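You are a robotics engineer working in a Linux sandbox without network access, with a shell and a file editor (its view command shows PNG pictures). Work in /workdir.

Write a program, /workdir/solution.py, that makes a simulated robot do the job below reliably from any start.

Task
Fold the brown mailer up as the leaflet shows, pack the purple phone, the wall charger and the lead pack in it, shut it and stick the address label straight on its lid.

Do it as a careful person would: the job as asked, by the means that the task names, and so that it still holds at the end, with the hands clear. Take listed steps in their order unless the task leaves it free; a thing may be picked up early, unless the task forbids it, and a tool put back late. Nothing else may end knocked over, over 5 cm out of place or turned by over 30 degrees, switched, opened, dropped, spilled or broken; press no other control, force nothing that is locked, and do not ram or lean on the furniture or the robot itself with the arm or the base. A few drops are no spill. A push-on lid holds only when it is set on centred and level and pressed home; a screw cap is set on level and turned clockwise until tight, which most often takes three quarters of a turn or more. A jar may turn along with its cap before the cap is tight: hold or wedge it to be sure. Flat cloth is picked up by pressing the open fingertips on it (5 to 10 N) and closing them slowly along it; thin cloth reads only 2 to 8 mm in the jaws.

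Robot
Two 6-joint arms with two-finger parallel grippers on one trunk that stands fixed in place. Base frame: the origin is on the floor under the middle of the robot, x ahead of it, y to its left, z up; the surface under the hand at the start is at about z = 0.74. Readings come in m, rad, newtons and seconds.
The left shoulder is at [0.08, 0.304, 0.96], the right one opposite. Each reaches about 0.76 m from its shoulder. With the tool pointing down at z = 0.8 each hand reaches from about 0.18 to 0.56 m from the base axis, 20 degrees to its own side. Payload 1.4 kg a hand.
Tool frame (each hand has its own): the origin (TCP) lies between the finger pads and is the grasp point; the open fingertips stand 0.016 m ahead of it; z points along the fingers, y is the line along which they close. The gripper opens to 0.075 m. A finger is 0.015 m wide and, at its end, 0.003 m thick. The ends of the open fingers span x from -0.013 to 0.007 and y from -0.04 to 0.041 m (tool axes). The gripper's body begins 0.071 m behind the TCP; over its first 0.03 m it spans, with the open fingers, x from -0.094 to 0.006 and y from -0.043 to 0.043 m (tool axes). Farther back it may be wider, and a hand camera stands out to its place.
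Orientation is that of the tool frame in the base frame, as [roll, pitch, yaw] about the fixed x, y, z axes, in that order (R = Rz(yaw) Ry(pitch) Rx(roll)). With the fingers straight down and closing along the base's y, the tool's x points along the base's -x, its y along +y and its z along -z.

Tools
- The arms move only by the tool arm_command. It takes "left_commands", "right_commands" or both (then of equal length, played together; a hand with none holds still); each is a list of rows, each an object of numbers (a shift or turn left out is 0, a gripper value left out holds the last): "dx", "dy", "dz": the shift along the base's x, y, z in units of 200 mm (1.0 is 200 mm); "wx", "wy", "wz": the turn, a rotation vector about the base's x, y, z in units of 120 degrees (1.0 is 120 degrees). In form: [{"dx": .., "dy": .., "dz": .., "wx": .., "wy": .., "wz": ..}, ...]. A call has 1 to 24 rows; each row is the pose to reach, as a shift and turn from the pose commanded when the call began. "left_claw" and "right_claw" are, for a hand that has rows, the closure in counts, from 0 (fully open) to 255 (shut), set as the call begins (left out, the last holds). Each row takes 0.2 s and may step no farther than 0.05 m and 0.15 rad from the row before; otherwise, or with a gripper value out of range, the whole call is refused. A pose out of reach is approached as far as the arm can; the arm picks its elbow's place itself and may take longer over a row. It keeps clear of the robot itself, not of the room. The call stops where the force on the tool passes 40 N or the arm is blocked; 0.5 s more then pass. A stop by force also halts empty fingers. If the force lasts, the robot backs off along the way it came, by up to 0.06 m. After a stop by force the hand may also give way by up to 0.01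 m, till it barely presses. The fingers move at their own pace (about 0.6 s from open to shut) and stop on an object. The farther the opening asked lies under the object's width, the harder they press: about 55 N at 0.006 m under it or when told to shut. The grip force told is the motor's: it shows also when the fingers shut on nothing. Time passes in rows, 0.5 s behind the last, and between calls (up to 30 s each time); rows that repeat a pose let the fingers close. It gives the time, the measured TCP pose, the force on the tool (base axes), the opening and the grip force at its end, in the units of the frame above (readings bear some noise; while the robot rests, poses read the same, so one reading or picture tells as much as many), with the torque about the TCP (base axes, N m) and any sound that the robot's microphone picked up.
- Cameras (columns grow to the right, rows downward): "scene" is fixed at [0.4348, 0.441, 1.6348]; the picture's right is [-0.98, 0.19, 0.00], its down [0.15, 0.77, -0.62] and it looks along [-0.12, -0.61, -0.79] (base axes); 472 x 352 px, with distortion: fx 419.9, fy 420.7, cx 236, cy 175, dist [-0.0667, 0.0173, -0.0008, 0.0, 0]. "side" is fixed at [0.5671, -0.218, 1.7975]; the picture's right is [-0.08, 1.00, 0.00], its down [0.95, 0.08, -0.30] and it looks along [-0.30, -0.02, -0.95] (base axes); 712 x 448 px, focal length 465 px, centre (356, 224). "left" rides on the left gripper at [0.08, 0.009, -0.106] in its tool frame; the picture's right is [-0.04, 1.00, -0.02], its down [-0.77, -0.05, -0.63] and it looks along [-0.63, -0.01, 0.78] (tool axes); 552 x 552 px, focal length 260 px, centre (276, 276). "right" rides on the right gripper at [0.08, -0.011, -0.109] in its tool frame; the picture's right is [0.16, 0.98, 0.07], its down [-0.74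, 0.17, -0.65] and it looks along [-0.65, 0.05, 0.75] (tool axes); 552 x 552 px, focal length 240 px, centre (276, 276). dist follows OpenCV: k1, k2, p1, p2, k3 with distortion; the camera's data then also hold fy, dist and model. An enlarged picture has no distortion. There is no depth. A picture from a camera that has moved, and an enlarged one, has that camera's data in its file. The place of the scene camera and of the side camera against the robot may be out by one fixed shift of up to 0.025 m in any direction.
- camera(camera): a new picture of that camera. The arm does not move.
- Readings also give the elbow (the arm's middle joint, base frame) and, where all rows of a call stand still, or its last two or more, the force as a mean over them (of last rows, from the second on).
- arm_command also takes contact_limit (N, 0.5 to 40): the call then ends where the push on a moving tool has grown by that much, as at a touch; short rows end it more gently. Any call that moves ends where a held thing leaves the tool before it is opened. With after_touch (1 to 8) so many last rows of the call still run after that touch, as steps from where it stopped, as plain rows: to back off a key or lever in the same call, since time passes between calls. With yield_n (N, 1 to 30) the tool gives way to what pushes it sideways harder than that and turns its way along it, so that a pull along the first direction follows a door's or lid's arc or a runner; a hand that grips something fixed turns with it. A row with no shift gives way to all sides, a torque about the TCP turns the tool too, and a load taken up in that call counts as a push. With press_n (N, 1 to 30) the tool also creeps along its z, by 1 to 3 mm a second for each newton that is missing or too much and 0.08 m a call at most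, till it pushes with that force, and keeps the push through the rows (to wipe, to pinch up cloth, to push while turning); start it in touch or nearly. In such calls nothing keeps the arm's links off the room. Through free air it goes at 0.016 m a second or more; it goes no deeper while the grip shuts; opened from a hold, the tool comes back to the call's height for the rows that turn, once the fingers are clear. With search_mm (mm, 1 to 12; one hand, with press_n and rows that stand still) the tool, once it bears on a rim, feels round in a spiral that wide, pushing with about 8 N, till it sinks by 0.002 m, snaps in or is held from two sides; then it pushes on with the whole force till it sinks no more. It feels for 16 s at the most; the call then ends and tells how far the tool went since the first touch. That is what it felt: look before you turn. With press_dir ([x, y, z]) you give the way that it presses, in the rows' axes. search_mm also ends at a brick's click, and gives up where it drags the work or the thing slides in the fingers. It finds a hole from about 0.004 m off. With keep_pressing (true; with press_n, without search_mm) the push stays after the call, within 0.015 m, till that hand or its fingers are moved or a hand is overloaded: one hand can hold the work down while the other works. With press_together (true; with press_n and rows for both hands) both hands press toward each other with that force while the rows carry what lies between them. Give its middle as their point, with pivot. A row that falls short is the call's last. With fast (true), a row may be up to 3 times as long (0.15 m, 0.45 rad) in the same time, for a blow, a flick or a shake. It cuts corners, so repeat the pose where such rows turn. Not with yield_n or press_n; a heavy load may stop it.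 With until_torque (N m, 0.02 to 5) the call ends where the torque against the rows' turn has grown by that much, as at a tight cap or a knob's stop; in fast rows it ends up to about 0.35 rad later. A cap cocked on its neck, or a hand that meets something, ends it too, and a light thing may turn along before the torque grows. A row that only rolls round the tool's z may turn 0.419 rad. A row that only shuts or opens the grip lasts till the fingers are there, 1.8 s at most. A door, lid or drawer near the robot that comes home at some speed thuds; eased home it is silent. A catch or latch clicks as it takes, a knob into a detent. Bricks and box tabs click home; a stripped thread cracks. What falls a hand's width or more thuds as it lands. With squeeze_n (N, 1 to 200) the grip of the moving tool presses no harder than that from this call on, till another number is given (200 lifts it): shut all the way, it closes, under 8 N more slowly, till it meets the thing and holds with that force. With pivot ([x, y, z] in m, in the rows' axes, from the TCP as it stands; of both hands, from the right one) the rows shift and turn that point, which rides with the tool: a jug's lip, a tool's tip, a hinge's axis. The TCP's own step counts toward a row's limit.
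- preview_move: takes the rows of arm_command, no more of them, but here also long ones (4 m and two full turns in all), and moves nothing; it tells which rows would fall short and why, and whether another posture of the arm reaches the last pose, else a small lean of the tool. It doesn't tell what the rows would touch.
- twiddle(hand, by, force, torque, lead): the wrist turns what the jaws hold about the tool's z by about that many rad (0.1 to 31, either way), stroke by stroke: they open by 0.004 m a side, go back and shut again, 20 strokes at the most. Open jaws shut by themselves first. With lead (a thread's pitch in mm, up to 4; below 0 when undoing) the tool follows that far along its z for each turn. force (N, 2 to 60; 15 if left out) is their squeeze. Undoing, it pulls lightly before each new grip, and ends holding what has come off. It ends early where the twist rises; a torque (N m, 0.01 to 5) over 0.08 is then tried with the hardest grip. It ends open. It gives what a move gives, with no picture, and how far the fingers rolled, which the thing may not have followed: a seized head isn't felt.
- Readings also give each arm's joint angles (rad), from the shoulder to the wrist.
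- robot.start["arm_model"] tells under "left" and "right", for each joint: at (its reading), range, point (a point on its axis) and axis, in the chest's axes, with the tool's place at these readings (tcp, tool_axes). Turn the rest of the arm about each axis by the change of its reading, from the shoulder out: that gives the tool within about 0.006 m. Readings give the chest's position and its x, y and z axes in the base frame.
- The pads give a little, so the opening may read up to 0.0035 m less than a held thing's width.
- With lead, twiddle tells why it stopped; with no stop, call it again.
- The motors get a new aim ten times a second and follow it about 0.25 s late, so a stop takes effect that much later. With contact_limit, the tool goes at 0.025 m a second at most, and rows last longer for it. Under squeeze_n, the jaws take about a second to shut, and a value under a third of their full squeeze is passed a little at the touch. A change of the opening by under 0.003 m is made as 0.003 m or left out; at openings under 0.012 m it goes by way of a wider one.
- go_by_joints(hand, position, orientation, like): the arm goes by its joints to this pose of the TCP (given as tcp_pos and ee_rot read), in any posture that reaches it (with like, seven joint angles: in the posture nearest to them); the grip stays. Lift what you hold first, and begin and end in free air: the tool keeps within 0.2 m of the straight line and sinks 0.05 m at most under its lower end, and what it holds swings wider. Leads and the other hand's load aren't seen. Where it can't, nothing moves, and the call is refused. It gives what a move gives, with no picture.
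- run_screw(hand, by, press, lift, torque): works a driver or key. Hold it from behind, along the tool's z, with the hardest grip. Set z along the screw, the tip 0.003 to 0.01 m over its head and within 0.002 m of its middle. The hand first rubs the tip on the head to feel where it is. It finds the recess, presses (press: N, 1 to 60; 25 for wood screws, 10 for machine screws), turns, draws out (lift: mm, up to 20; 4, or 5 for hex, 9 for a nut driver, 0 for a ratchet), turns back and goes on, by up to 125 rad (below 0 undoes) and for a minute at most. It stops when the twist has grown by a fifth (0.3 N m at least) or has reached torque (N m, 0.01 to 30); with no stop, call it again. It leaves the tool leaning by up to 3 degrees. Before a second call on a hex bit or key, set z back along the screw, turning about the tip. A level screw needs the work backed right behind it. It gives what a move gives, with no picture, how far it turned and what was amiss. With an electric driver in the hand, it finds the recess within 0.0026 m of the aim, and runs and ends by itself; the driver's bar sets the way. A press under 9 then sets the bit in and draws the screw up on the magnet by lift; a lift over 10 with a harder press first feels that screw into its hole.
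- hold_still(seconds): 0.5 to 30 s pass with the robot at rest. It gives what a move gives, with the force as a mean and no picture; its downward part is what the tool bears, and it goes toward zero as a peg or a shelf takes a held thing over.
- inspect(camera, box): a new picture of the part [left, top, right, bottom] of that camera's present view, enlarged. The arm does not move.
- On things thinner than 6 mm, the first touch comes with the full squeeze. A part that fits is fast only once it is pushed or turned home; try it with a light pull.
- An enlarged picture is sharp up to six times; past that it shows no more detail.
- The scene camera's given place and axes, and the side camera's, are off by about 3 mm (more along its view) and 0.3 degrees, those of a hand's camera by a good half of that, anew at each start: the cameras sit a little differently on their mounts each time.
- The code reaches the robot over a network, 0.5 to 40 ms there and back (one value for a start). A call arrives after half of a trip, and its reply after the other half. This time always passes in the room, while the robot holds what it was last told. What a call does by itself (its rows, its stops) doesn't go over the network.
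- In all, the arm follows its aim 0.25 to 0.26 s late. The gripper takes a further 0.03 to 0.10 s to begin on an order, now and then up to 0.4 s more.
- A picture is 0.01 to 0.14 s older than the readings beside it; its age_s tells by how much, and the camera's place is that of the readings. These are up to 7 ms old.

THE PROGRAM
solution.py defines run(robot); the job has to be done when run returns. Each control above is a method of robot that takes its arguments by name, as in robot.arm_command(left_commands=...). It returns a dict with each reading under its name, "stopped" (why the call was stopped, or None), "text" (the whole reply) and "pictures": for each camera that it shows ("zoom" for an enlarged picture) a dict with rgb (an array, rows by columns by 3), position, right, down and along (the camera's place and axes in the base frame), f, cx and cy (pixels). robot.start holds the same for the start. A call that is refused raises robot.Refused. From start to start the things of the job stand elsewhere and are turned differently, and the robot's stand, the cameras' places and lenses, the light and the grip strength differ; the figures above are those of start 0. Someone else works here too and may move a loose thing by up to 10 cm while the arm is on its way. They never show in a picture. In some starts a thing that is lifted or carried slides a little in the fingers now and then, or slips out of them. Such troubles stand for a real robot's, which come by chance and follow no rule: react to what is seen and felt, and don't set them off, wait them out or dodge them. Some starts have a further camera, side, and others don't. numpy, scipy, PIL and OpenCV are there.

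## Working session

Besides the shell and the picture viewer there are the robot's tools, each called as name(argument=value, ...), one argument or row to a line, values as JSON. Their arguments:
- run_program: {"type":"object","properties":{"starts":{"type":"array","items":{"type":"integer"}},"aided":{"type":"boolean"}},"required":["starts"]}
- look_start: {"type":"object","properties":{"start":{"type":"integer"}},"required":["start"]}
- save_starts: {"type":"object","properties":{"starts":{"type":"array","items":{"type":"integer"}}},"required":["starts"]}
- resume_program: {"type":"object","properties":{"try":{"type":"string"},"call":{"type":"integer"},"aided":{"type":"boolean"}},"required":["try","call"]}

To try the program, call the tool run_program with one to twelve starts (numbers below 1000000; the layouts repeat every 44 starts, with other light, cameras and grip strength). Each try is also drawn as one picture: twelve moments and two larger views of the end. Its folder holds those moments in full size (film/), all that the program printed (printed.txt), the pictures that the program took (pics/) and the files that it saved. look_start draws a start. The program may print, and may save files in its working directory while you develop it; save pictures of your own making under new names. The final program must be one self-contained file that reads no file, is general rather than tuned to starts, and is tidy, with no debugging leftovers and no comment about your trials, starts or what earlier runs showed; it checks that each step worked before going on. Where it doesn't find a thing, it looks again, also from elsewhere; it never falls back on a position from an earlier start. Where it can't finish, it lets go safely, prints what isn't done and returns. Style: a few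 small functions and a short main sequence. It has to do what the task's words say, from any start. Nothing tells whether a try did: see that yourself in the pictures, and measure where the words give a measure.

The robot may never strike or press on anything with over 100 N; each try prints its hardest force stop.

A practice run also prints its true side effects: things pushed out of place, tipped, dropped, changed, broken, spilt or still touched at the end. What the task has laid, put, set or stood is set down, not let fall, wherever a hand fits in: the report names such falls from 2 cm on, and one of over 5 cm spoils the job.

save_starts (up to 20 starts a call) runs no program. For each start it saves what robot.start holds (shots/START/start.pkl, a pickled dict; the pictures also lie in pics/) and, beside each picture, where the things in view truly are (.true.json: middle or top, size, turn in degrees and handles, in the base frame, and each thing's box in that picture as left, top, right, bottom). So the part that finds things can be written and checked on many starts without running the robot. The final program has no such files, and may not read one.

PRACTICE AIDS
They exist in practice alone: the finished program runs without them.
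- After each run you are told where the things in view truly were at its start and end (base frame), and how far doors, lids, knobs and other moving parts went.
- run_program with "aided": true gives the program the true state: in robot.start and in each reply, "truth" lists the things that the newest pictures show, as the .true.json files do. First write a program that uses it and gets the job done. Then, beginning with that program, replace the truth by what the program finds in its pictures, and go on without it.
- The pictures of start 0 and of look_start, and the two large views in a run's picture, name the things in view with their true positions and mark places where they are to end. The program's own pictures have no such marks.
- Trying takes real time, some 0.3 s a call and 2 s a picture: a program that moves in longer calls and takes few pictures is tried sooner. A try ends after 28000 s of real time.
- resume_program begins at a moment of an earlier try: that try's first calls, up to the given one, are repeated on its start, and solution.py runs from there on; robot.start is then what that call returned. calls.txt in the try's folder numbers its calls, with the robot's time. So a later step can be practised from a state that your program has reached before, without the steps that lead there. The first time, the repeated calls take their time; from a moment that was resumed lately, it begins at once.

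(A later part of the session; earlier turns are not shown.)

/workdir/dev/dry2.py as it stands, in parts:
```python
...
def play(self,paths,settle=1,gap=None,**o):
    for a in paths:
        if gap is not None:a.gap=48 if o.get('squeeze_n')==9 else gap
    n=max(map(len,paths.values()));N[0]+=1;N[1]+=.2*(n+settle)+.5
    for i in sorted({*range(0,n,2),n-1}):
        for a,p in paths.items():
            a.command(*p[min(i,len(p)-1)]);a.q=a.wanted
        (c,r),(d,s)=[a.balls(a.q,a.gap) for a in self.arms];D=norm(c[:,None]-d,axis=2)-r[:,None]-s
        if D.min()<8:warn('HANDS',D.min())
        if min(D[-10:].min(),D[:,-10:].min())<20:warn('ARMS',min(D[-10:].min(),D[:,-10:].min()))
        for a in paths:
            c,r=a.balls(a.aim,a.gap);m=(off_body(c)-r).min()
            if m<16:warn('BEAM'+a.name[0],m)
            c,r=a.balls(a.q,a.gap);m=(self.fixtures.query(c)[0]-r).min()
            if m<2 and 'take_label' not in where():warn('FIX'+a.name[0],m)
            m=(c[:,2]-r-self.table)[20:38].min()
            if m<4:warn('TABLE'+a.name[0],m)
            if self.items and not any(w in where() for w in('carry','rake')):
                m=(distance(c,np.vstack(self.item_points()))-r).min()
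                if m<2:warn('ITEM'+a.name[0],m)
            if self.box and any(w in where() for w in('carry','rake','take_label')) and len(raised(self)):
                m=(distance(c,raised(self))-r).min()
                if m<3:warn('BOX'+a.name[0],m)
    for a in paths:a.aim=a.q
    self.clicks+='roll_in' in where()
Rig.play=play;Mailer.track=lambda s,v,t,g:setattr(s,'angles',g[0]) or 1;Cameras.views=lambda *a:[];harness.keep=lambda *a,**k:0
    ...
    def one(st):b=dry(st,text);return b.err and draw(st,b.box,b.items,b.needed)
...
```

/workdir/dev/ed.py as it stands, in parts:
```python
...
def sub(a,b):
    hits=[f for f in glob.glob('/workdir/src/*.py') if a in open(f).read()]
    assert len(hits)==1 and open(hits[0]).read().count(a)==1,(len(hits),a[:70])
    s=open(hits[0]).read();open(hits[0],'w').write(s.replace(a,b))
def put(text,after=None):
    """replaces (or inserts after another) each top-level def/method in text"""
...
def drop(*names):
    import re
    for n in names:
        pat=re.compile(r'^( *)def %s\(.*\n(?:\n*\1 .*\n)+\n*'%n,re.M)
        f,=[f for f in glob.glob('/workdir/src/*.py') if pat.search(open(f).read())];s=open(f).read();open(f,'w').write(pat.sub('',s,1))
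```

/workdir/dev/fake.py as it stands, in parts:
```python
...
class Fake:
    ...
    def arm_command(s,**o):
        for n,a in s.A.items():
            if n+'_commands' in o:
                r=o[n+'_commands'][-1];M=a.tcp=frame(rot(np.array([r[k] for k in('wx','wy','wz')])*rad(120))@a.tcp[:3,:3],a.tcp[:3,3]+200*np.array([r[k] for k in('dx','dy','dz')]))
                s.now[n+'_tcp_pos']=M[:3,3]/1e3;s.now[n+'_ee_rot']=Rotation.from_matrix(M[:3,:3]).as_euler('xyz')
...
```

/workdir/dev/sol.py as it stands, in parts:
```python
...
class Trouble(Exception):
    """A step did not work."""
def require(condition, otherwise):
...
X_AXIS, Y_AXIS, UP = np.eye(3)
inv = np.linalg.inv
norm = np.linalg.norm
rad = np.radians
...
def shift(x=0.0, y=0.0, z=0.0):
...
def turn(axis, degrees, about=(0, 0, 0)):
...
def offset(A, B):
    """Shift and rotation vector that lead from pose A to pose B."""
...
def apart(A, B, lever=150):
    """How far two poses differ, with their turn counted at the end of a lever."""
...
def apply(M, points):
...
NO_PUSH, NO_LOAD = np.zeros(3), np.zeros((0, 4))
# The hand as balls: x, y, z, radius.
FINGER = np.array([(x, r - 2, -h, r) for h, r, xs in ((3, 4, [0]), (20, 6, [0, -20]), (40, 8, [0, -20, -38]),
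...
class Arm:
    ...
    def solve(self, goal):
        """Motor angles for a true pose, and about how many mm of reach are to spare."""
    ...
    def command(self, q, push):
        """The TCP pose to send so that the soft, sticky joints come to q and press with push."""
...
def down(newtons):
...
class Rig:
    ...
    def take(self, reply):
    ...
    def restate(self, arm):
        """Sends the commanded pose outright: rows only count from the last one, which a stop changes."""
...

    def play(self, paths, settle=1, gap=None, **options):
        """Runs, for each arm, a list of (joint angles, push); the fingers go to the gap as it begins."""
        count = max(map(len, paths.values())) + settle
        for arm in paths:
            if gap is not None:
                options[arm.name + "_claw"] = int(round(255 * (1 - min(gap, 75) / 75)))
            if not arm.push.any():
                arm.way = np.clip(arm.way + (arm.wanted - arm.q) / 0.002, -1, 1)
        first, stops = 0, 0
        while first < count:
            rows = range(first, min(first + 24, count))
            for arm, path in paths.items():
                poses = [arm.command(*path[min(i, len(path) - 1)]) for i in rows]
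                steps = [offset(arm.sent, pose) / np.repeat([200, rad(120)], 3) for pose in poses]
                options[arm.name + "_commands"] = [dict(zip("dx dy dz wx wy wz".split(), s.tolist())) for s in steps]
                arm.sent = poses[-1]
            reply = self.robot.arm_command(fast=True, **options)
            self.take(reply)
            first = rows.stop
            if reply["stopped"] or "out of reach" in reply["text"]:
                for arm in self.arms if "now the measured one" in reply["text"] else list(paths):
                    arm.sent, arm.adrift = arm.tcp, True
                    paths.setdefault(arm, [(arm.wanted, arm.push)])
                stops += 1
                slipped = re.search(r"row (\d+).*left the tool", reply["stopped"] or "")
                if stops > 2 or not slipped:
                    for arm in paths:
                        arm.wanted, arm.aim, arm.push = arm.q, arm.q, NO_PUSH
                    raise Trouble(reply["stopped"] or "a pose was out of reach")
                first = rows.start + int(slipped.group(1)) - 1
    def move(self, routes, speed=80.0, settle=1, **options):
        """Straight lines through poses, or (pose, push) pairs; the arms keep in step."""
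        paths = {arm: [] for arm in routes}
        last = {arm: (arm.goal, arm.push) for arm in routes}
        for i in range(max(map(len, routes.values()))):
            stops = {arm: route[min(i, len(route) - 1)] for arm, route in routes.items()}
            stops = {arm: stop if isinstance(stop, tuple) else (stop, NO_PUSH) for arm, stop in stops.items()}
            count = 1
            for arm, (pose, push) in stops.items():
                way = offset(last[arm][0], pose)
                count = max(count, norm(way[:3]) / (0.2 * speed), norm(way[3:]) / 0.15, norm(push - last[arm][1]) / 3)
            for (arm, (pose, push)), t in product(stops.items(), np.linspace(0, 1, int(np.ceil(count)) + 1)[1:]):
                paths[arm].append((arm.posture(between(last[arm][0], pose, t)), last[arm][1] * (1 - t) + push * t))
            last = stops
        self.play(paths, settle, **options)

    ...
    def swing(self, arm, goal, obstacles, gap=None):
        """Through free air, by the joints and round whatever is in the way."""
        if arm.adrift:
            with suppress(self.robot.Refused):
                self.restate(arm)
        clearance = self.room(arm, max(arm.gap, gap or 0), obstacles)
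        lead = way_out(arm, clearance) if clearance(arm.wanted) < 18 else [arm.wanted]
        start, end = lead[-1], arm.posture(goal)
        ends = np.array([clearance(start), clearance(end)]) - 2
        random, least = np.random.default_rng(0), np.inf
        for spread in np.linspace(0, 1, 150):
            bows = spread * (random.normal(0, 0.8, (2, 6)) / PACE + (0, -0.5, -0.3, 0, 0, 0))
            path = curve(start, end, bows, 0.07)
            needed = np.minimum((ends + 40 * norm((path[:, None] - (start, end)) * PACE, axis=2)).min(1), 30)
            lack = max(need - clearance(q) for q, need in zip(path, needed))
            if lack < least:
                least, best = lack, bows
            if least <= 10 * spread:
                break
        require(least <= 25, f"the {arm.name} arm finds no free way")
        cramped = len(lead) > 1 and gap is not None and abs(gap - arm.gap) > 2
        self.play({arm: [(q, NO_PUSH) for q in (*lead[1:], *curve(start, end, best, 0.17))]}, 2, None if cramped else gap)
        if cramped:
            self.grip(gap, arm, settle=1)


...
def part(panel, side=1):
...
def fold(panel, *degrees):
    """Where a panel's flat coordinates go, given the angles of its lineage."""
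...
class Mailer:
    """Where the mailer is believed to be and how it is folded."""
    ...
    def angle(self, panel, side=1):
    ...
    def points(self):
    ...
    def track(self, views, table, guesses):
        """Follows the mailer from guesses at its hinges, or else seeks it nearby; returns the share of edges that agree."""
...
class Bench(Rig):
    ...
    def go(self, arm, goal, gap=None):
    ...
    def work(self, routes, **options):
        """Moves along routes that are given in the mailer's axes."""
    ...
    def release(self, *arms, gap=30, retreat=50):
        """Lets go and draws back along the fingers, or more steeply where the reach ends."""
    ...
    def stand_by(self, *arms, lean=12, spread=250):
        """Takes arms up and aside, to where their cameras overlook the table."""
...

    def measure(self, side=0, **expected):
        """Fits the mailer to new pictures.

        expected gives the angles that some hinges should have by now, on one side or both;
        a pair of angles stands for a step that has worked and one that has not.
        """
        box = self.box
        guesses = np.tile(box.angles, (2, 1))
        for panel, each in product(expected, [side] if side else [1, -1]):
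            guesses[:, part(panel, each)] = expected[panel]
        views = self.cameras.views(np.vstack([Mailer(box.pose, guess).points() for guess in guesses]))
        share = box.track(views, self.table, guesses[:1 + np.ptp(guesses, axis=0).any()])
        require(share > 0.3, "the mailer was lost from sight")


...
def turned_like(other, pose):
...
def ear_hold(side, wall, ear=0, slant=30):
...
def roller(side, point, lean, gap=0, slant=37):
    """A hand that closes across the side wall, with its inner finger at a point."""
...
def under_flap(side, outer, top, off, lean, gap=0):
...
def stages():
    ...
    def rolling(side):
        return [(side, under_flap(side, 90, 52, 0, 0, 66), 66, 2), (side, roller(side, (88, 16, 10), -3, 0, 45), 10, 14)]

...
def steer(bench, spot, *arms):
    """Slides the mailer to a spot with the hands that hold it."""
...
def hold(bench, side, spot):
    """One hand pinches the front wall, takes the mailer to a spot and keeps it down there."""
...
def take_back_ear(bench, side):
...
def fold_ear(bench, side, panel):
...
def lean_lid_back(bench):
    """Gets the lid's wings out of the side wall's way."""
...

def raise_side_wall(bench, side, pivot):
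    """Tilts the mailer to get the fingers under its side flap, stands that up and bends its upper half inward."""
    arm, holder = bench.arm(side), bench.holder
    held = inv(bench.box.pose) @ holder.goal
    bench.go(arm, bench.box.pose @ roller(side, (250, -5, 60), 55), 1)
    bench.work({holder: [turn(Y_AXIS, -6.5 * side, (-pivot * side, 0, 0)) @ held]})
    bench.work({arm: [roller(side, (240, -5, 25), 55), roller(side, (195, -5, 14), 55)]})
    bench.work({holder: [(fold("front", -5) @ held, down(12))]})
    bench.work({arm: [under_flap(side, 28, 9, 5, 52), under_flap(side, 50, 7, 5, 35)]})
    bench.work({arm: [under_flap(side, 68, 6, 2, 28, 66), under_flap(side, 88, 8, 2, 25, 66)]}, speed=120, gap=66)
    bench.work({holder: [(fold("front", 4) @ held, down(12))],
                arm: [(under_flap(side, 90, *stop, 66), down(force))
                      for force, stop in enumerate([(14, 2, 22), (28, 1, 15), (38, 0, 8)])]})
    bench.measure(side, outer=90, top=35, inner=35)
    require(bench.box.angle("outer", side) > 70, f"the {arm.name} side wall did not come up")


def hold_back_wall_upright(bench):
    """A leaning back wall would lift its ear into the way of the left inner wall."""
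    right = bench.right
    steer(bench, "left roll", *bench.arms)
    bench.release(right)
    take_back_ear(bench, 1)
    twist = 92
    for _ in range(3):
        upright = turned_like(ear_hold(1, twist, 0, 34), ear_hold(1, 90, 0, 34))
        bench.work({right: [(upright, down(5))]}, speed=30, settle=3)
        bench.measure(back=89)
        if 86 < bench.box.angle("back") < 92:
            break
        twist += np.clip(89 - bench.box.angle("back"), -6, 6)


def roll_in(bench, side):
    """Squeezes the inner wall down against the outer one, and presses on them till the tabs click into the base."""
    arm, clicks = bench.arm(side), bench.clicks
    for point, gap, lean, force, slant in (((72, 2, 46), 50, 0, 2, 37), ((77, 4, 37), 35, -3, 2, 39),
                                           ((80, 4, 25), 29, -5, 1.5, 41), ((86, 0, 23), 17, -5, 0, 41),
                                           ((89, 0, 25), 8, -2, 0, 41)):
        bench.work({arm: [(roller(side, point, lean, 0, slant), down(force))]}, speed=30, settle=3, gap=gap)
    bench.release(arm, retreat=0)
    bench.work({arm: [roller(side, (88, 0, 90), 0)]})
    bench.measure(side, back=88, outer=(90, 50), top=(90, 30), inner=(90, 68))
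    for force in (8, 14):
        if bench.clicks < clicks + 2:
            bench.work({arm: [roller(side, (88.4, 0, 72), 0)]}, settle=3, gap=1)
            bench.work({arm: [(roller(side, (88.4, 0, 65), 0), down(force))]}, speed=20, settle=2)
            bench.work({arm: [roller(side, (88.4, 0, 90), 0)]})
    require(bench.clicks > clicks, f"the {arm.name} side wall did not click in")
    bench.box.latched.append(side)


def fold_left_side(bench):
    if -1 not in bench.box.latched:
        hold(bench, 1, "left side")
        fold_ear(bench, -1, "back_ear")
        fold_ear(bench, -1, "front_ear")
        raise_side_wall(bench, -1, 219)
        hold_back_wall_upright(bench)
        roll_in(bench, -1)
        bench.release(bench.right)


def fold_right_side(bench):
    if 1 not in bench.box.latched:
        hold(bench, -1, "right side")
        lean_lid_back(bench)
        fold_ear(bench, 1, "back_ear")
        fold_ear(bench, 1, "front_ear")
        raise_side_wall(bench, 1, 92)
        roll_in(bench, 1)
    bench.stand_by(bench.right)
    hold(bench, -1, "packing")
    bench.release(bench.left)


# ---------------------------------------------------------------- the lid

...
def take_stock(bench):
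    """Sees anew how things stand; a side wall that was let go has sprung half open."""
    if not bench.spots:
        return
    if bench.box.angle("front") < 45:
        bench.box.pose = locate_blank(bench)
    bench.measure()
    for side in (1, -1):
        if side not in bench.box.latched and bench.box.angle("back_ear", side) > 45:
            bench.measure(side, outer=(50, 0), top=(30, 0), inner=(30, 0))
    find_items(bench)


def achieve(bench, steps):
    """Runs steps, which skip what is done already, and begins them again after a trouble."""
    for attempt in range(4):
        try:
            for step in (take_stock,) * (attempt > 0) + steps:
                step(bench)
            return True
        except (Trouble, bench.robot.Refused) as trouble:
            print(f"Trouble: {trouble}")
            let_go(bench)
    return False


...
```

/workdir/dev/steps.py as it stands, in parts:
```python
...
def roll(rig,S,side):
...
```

```bash
cd /workdir && ./py <<'E'
from ed import *
put('''    def play(self, paths, settle=1, gap=None, **options):
        """Runs, for each arm, a list of (joint angles, push); the fingers go to the gap as it begins."""
        count = max(map(len, paths.values())) + settle
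        for arm in paths:
            if gap is not None:
                options[arm.name + "_claw"] = int(round(255 * (1 - min(gap, 75) / 75)))
            if not arm.push.any():
                arm.way = np.clip(arm.way + (arm.wanted - arm.q) / 0.002, -1, 1)
        first, breaks = 0, 0
        while first < count:
            rows = range(first, min(first + 24, count))
            poses = {arm: [arm.command(*path[min(i, len(path) - 1)]) for i in rows] for arm, path in paths.items()}
            done, problem = self.send(poses, options)
            first, breaks = first + done, breaks + bool(problem)
            if problem and "left the tool" in problem:
                paths = {arm: paths.get(arm, [(arm.wanted, arm.push)]) for arm in self.arms}
            if breaks > 3 or problem and not re.search(HARMLESS, problem):
                for arm in self.arms:
                    if arm.adrift:
                        arm.wanted, arm.aim, arm.push = arm.q, arm.q, NO_PUSH
                raise Trouble(problem)
''')
put('''    def send(self, poses, options):
        """One call with these TCP poses; returns how many were done, and why not all."""
        for arm in poses:
            steps = [offset(arm.sent, pose) / np.repeat([200, rad(120)], 3) for pose in poses[arm]]
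            options[arm.name + "_commands"] = [dict(zip("dx dy dz wx wy wz".split(), s.tolist())) for s in steps]
        reply = self.robot.arm_command(fast=True, **options)
        self.take(reply)
        problem = reply["stopped"] or "".join(re.findall(".*out of reach.*", reply["text"]))
        done = int([*re.findall(r"row (\\d+)", problem), len(steps)][0])
        for arm in self.arms:
            if "now the measured one" in reply["text"]:
                arm.sent, arm.adrift = arm.tcp, True
            elif arm in poses:
                arm.sent, arm.adrift = poses[arm][done - 1], arm.adrift or bool(problem)
                if problem and not re.search(HARMLESS, problem):
                    self.restate(arm, arm.tcp)
        return done - bool(reply["stopped"]), problem
''','restate')
put('''    def restate(self, arm, tcp):
        """Sends the commanded pose outright: rows only count from the last one, which a stop changes."""
        arm.sent, angles = tcp, Rotation.from_matrix(tcp[:3, :3]).as_euler("xyz")
        with suppress(self.robot.Refused):
            self.take(self.robot.go_by_joints(hand=arm.name, position=list(tcp[:3, 3] / 1e3),
                                              orientation=list(angles), like=list(np.insert(arm.q, 2, 0))))
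''')
sub('''            with suppress(self.robot.Refused):
                self.restate(arm)
''','''            self.restate(arm, arm.sent)
            arm.adrift = False
''')
sub('''# The hand as balls''','''# Ends of a call after which the move can go on: card that slips on a finger, or a pose that is all but reached.
HARMLESS = r"left the tool|short by 0\\.0(0[0-6])? m and 0\\.0([0-5]\\d*)? rad"
# The hand as balls''')
sub('''                count = max(count, norm(way[:3]) / (0.2 * speed), norm(way[3:]) / 0.15, norm(push - last[arm][1]) / 3)
''','''                joints = np.abs(arm.solve(pose)[0] - arm.solve(last[arm][0])[0]).max()
                count = max(count, max(norm(way[:3]), 80 * joints) / (0.2 * speed), norm(way[3:]) / 0.15,
                            norm(push - last[arm][1]) / 3)
''')
put('''    def measure(self, side=0, **expected):
        """Fits the mailer to new pictures.

        expected gives the angles that some hinges should have by now, on one side or both;
        several angles stand for the ways in which a step may have ended.
        """
        box = self.box
        guesses = np.tile(box.angles, (max(map(np.size, expected.values()), default=1), 1))
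        for panel, each in product(expected, [side] if side else [1, -1]):
            guesses[:, part(panel, each)] = expected[panel]
        views = self.cameras.views(np.vstack([Mailer(box.pose, guess).points() for guess in guesses]))
        require(box.track(views, self.table, guesses), "the mailer was lost from sight")
''')
put('''def lift_side_flap(bench, side, pivot):
    """Tilts the mailer to get the fingers under its side flap, stands that up and bends its upper half inward."""
    arm, holder = bench.arm(side), bench.holder
    held = inv(bench.box.pose) @ holder.goal
    bench.go(arm, bench.box.pose @ roller(side, (250, -5, 60), 55), 1)
    bench.work({holder: [turn(Y_AXIS, -6.5 * side, (-pivot * side, 0, 0)) @ held]})
    bench.work({arm: [roller(side, (240, -5, 25), 55), roller(side, (195, -5, 14), 55)]})
    bench.work({holder: [(fold("front", -5) @ held, down(12))]})
    bench.work({arm: [under_flap(side, 28, 9, 5, 52), under_flap(side, 50, 7, 5, 35)]})
    bench.work({arm: [under_flap(side, 68, 6, 2, 28, 66), under_flap(side, 88, 8, 2, 25, 66)]}, speed=120, gap=66)
    bench.work({holder: [(fold("front", 4) @ held, down(12))],
                arm: [(under_flap(side, 90, *stop, 66), down(force))
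                      for force, stop in enumerate([(14, 2, 22), (28, 1, 15), (38, 0, 8)])]})
    bench.work({holder: [(fold("front", 1) @ held, down(7))]})
    bench.measure(side, outer=(90, 0), top=(50, 0), inner=(20, 0))
''','raise_side_wall')
put('''def catch_side_wall(bench, side):
    """Stands up a side wall that has sprung open after it was rolled."""
    def behind(angle, off=0):
        return roller(side, apply(fold("outer", angle), (140, -5, -off)), np.clip(105 - angle, 20, 55), -56)

    arm, start = bench.arm(side), bench.box.angle("outer", side)
    bench.go(arm, bench.box.pose @ shift(z=45) @ behind(start, 14), 56)
    bench.work({arm: [behind(start, 14)]})
    bench.work({arm: [(behind(angle), -2 * side * X_AXIS) for angle in np.linspace(start, 90, 5)]}, speed=40)
    bench.measure(side, outer=(88, start))
''','lift_side_flap')
drop('raise_side_wall')
put('''def raise_side_wall(bench, side, pivot):
    if bench.box.roll(side) > 75:
        catch_side_wall(bench, side)
    else:
        lift_side_flap(bench, side, pivot)
    require(bench.box.angle("outer", side) > 70, f"the {bench.arm(side).name} side wall did not come up")
''','catch_side_wall')
put('''    def roll(self, side):
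        """How far the inner wall is folded over against the outer one."""
        return self.angle("top", side) + self.angle("inner", side)
''','lid')
put('''    def is_rolled(self, side):
        return self.angle("outer", side) > 75 and self.roll(side) > 140
''','roll')
put('''def hold_back_wall_upright(bench):
    """If the back wall leans out, its ear is in the left inner wall's way; if it leans in, its corner is."""
    right, twist = bench.right, 93
    steer(bench, "left roll", *bench.arms)
    bench.release(right)
    take_back_ear(bench, 1)
    for _ in range(4):
        upright = turned_like(ear_hold(1, twist, 0, 34), ear_hold(1, 87, 0, 34))
        bench.work({right: [(upright, down(5))]}, speed=30, settle=3)
        bench.measure(back=87)
        if 84.5 < bench.box.angle("back") < 89:
            break
        twist += np.clip(0.7 * (87 - bench.box.angle("back")), -5, 5)
''')
put('''def roll_in(bench, side):
    """Rolls the inner wall down, and squeezes it against the outer one till its tabs find their slots."""
    arm = bench.arm(side)
    for point, gap, lean, force, slant in (((72, 2, 46), 50, 0, 2, 37), ((73, 4, 30), 50, 0, 2.5, 41),
                                           ((78, 4, 26), 35, -3, 1.5, 41), ((81, 4, 24), 27, -5, 1, 41),
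                                           ((86, 0, 23), 17, -5, 0, 41), ((89, 0, 25), 7, -3, 0, 41)):
        bench.work({arm: [(roller(side, point, lean, 0, slant), down(force))]}, speed=30, settle=3, gap=gap)
    bench.release(arm, retreat=0)
    bench.work({arm: [roller(side, (88, 0, 90), 0)]})
    bench.measure(side, outer=(90, 50), top=(90, 50), inner=(90, 55))
    require(bench.box.is_rolled(side), f"the {arm.name} side wall does not stay rolled in")
''')
put('''def click_in(bench, side):
    """Presses on the rolled wall till its tabs click into the base."""
    arm = bench.arm(side)
    if apart(arm.goal, bench.box.pose @ roller(side, (88, 0, 90), 0)) > 30:
        bench.go(arm, bench.box.pose @ roller(side, (88, 0, 90), 0))
    for y, force in ((0, 8), (15, 11), (-15, 11), (5, 14)):
        if bench.clicks < 2:
            bench.work({arm: [roller(side, (88.4, y, 72), 0)]}, settle=3, gap=1)
            bench.work({arm: [(roller(side, (88.4, y, 65), 0), down(force))]}, speed=20, settle=2)
            bench.work({arm: [roller(side, (88.4, y, 90), 0)]})
    require(bench.clicks, f"the {arm.name} side wall did not click in")
    bench.box.latched.append(side)
    bench.clicks = 0
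''','roll_in')
put('''def fold_left_side(bench):
    if -1 in bench.box.latched:
        return
    hold(bench, 1, "left side")
    if not bench.box.is_rolled(-1):
        fold_ear(bench, -1, "back_ear")
        fold_ear(bench, -1, "front_ear")
        raise_side_wall(bench, -1, 219)
        hold_back_wall_upright(bench)
        roll_in(bench, -1)
    click_in(bench, -1)
    bench.release(bench.right)
''')
put('''def fold_right_side(bench):
    if 1 not in bench.box.latched:
        hold(bench, -1, "right side")
        lean_lid_back(bench)
        if not bench.box.is_rolled(1):
            fold_ear(bench, 1, "back_ear")
            fold_ear(bench, 1, "front_ear")
            raise_side_wall(bench, 1, 92)
            roll_in(bench, 1)
        click_in(bench, 1)
    bench.stand_by(bench.right)
    hold(bench, -1, "packing")
    bench.release(bench.left)
''')
sub("outer=(50, 0), top=(30, 0), inner=(30, 0))","outer=(90, 50, 50, 0), top=(90, 50, 30, 0), inner=(90, 55, 10, 0))")
sub("(side, roller(side, (88, 16, 10), -3, 0, 45), 10, 14)]","(side, roller(side, (86, 0, 23), -5, 0, 41), 30, 3),\n                (side, roller(side, (88, -10, 65), 0), 0, 11)]")
sub("for attempt in range(4):\n        try:","for attempt in range(6):\n        try:")
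E
./build; grep -n "def angle\|def roll\|def is_rolled\|def send\|def restate" dev/sol.py; sed -i "s/self.clicks+='roll_in' in where()/self.clicks+='click_in' in where()/" dev/dry2.py; ./py dev/dry2.py ALL 18 26; ./do "JOBS 1 2"
```

```text
315:    def restate(self, arm, tcp):
322:    def send(self, poses, options):
620:    def angle(self, panel, side=1):
627:    def roll(self, side):
631:    def is_rolled(self, side):
1126:def roller(side, point, lean, gap=0, slant=37):
1200:    def rolling(side):
1687:def roll_in(bench, side):
26 LRLsRLLL  
18 LRsRLLL FIXr carry11 1 
```

```bash
cd /workdir && ls && wc -l src/* && cat do && cat build && cat last | head -50
```

```text
build
dev
do
last
pics
pics.sh
py
runs
shots
show
solution.py
src
start0
steps
  109 src/1_geometry.py
  315 src/2_arms.py
  116 src/3_cameras.py
  215 src/4_mailer.py
  127 src/5_survey.py
  182 src/6_bench.py
  117 src/7_poses.py
   85 src/8_planning.py
  214 src/90_things.py
  263 src/91_walls.py
  168 src/92_lid.py
   58 src/93_main.py
 1969 total
#!/bin/bash
# usage: ./do "step;step args" [quiet]   builds and makes solution.py a runner of these steps
/workdir/build
cat > /workdir/solution.py <<F
import sys;sys.path.insert(0,'/workdir/dev')
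import harness
def run(robot):
    harness.G.cheat=$([ -z "$2" ] && echo False || echo True)
    harness.G.peek="$3".split()
    harness.steps(robot,"""$1""")
F
#!/bin/bash
LC_ALL=C; cat /workdir/src/[0-9]*.py > /workdir/dev/sol.py
#!/bin/bash
# usage: ./last            summary of the newest run(s);  ./last START FROM TO [runno]  all lines of calls FROM..TO
n=$(ls -d /workdir/runs/* | tail -1 | sed 's/_start.*//'); [ -n "$4" ] && n=/workdir/runs/$4
if [ -z "$1" ]; then for d in ${n}_*; do echo "## ${d##*/}: $(grep '^==' $d/log.txt | awk '{printf "%s%s ",substr($3,1,10),$2}' | sed 's/calibrate_.*plan_spots/prep/')"; grep -vE '^(#|==|cal|resumed)|left the tool|stops so far|heard: click|^MOVED' $d/log.txt | cut -c1-150; grep CHEAT $d/log.txt|cut -c1-150; done
else awk -v a=$2 -v b=$3 '/^#/{c=substr($1,2)+0} c>=a&&c<=b' ${n}_start$1*/log.txt | grep -v ' moved [pwl]' | sed -E 's,^(#[0-9]+) [a-z_]*/,\1 ,; s/ +/ /g; s/; the commanded pose.*//' | cut -c1-170; fi
```

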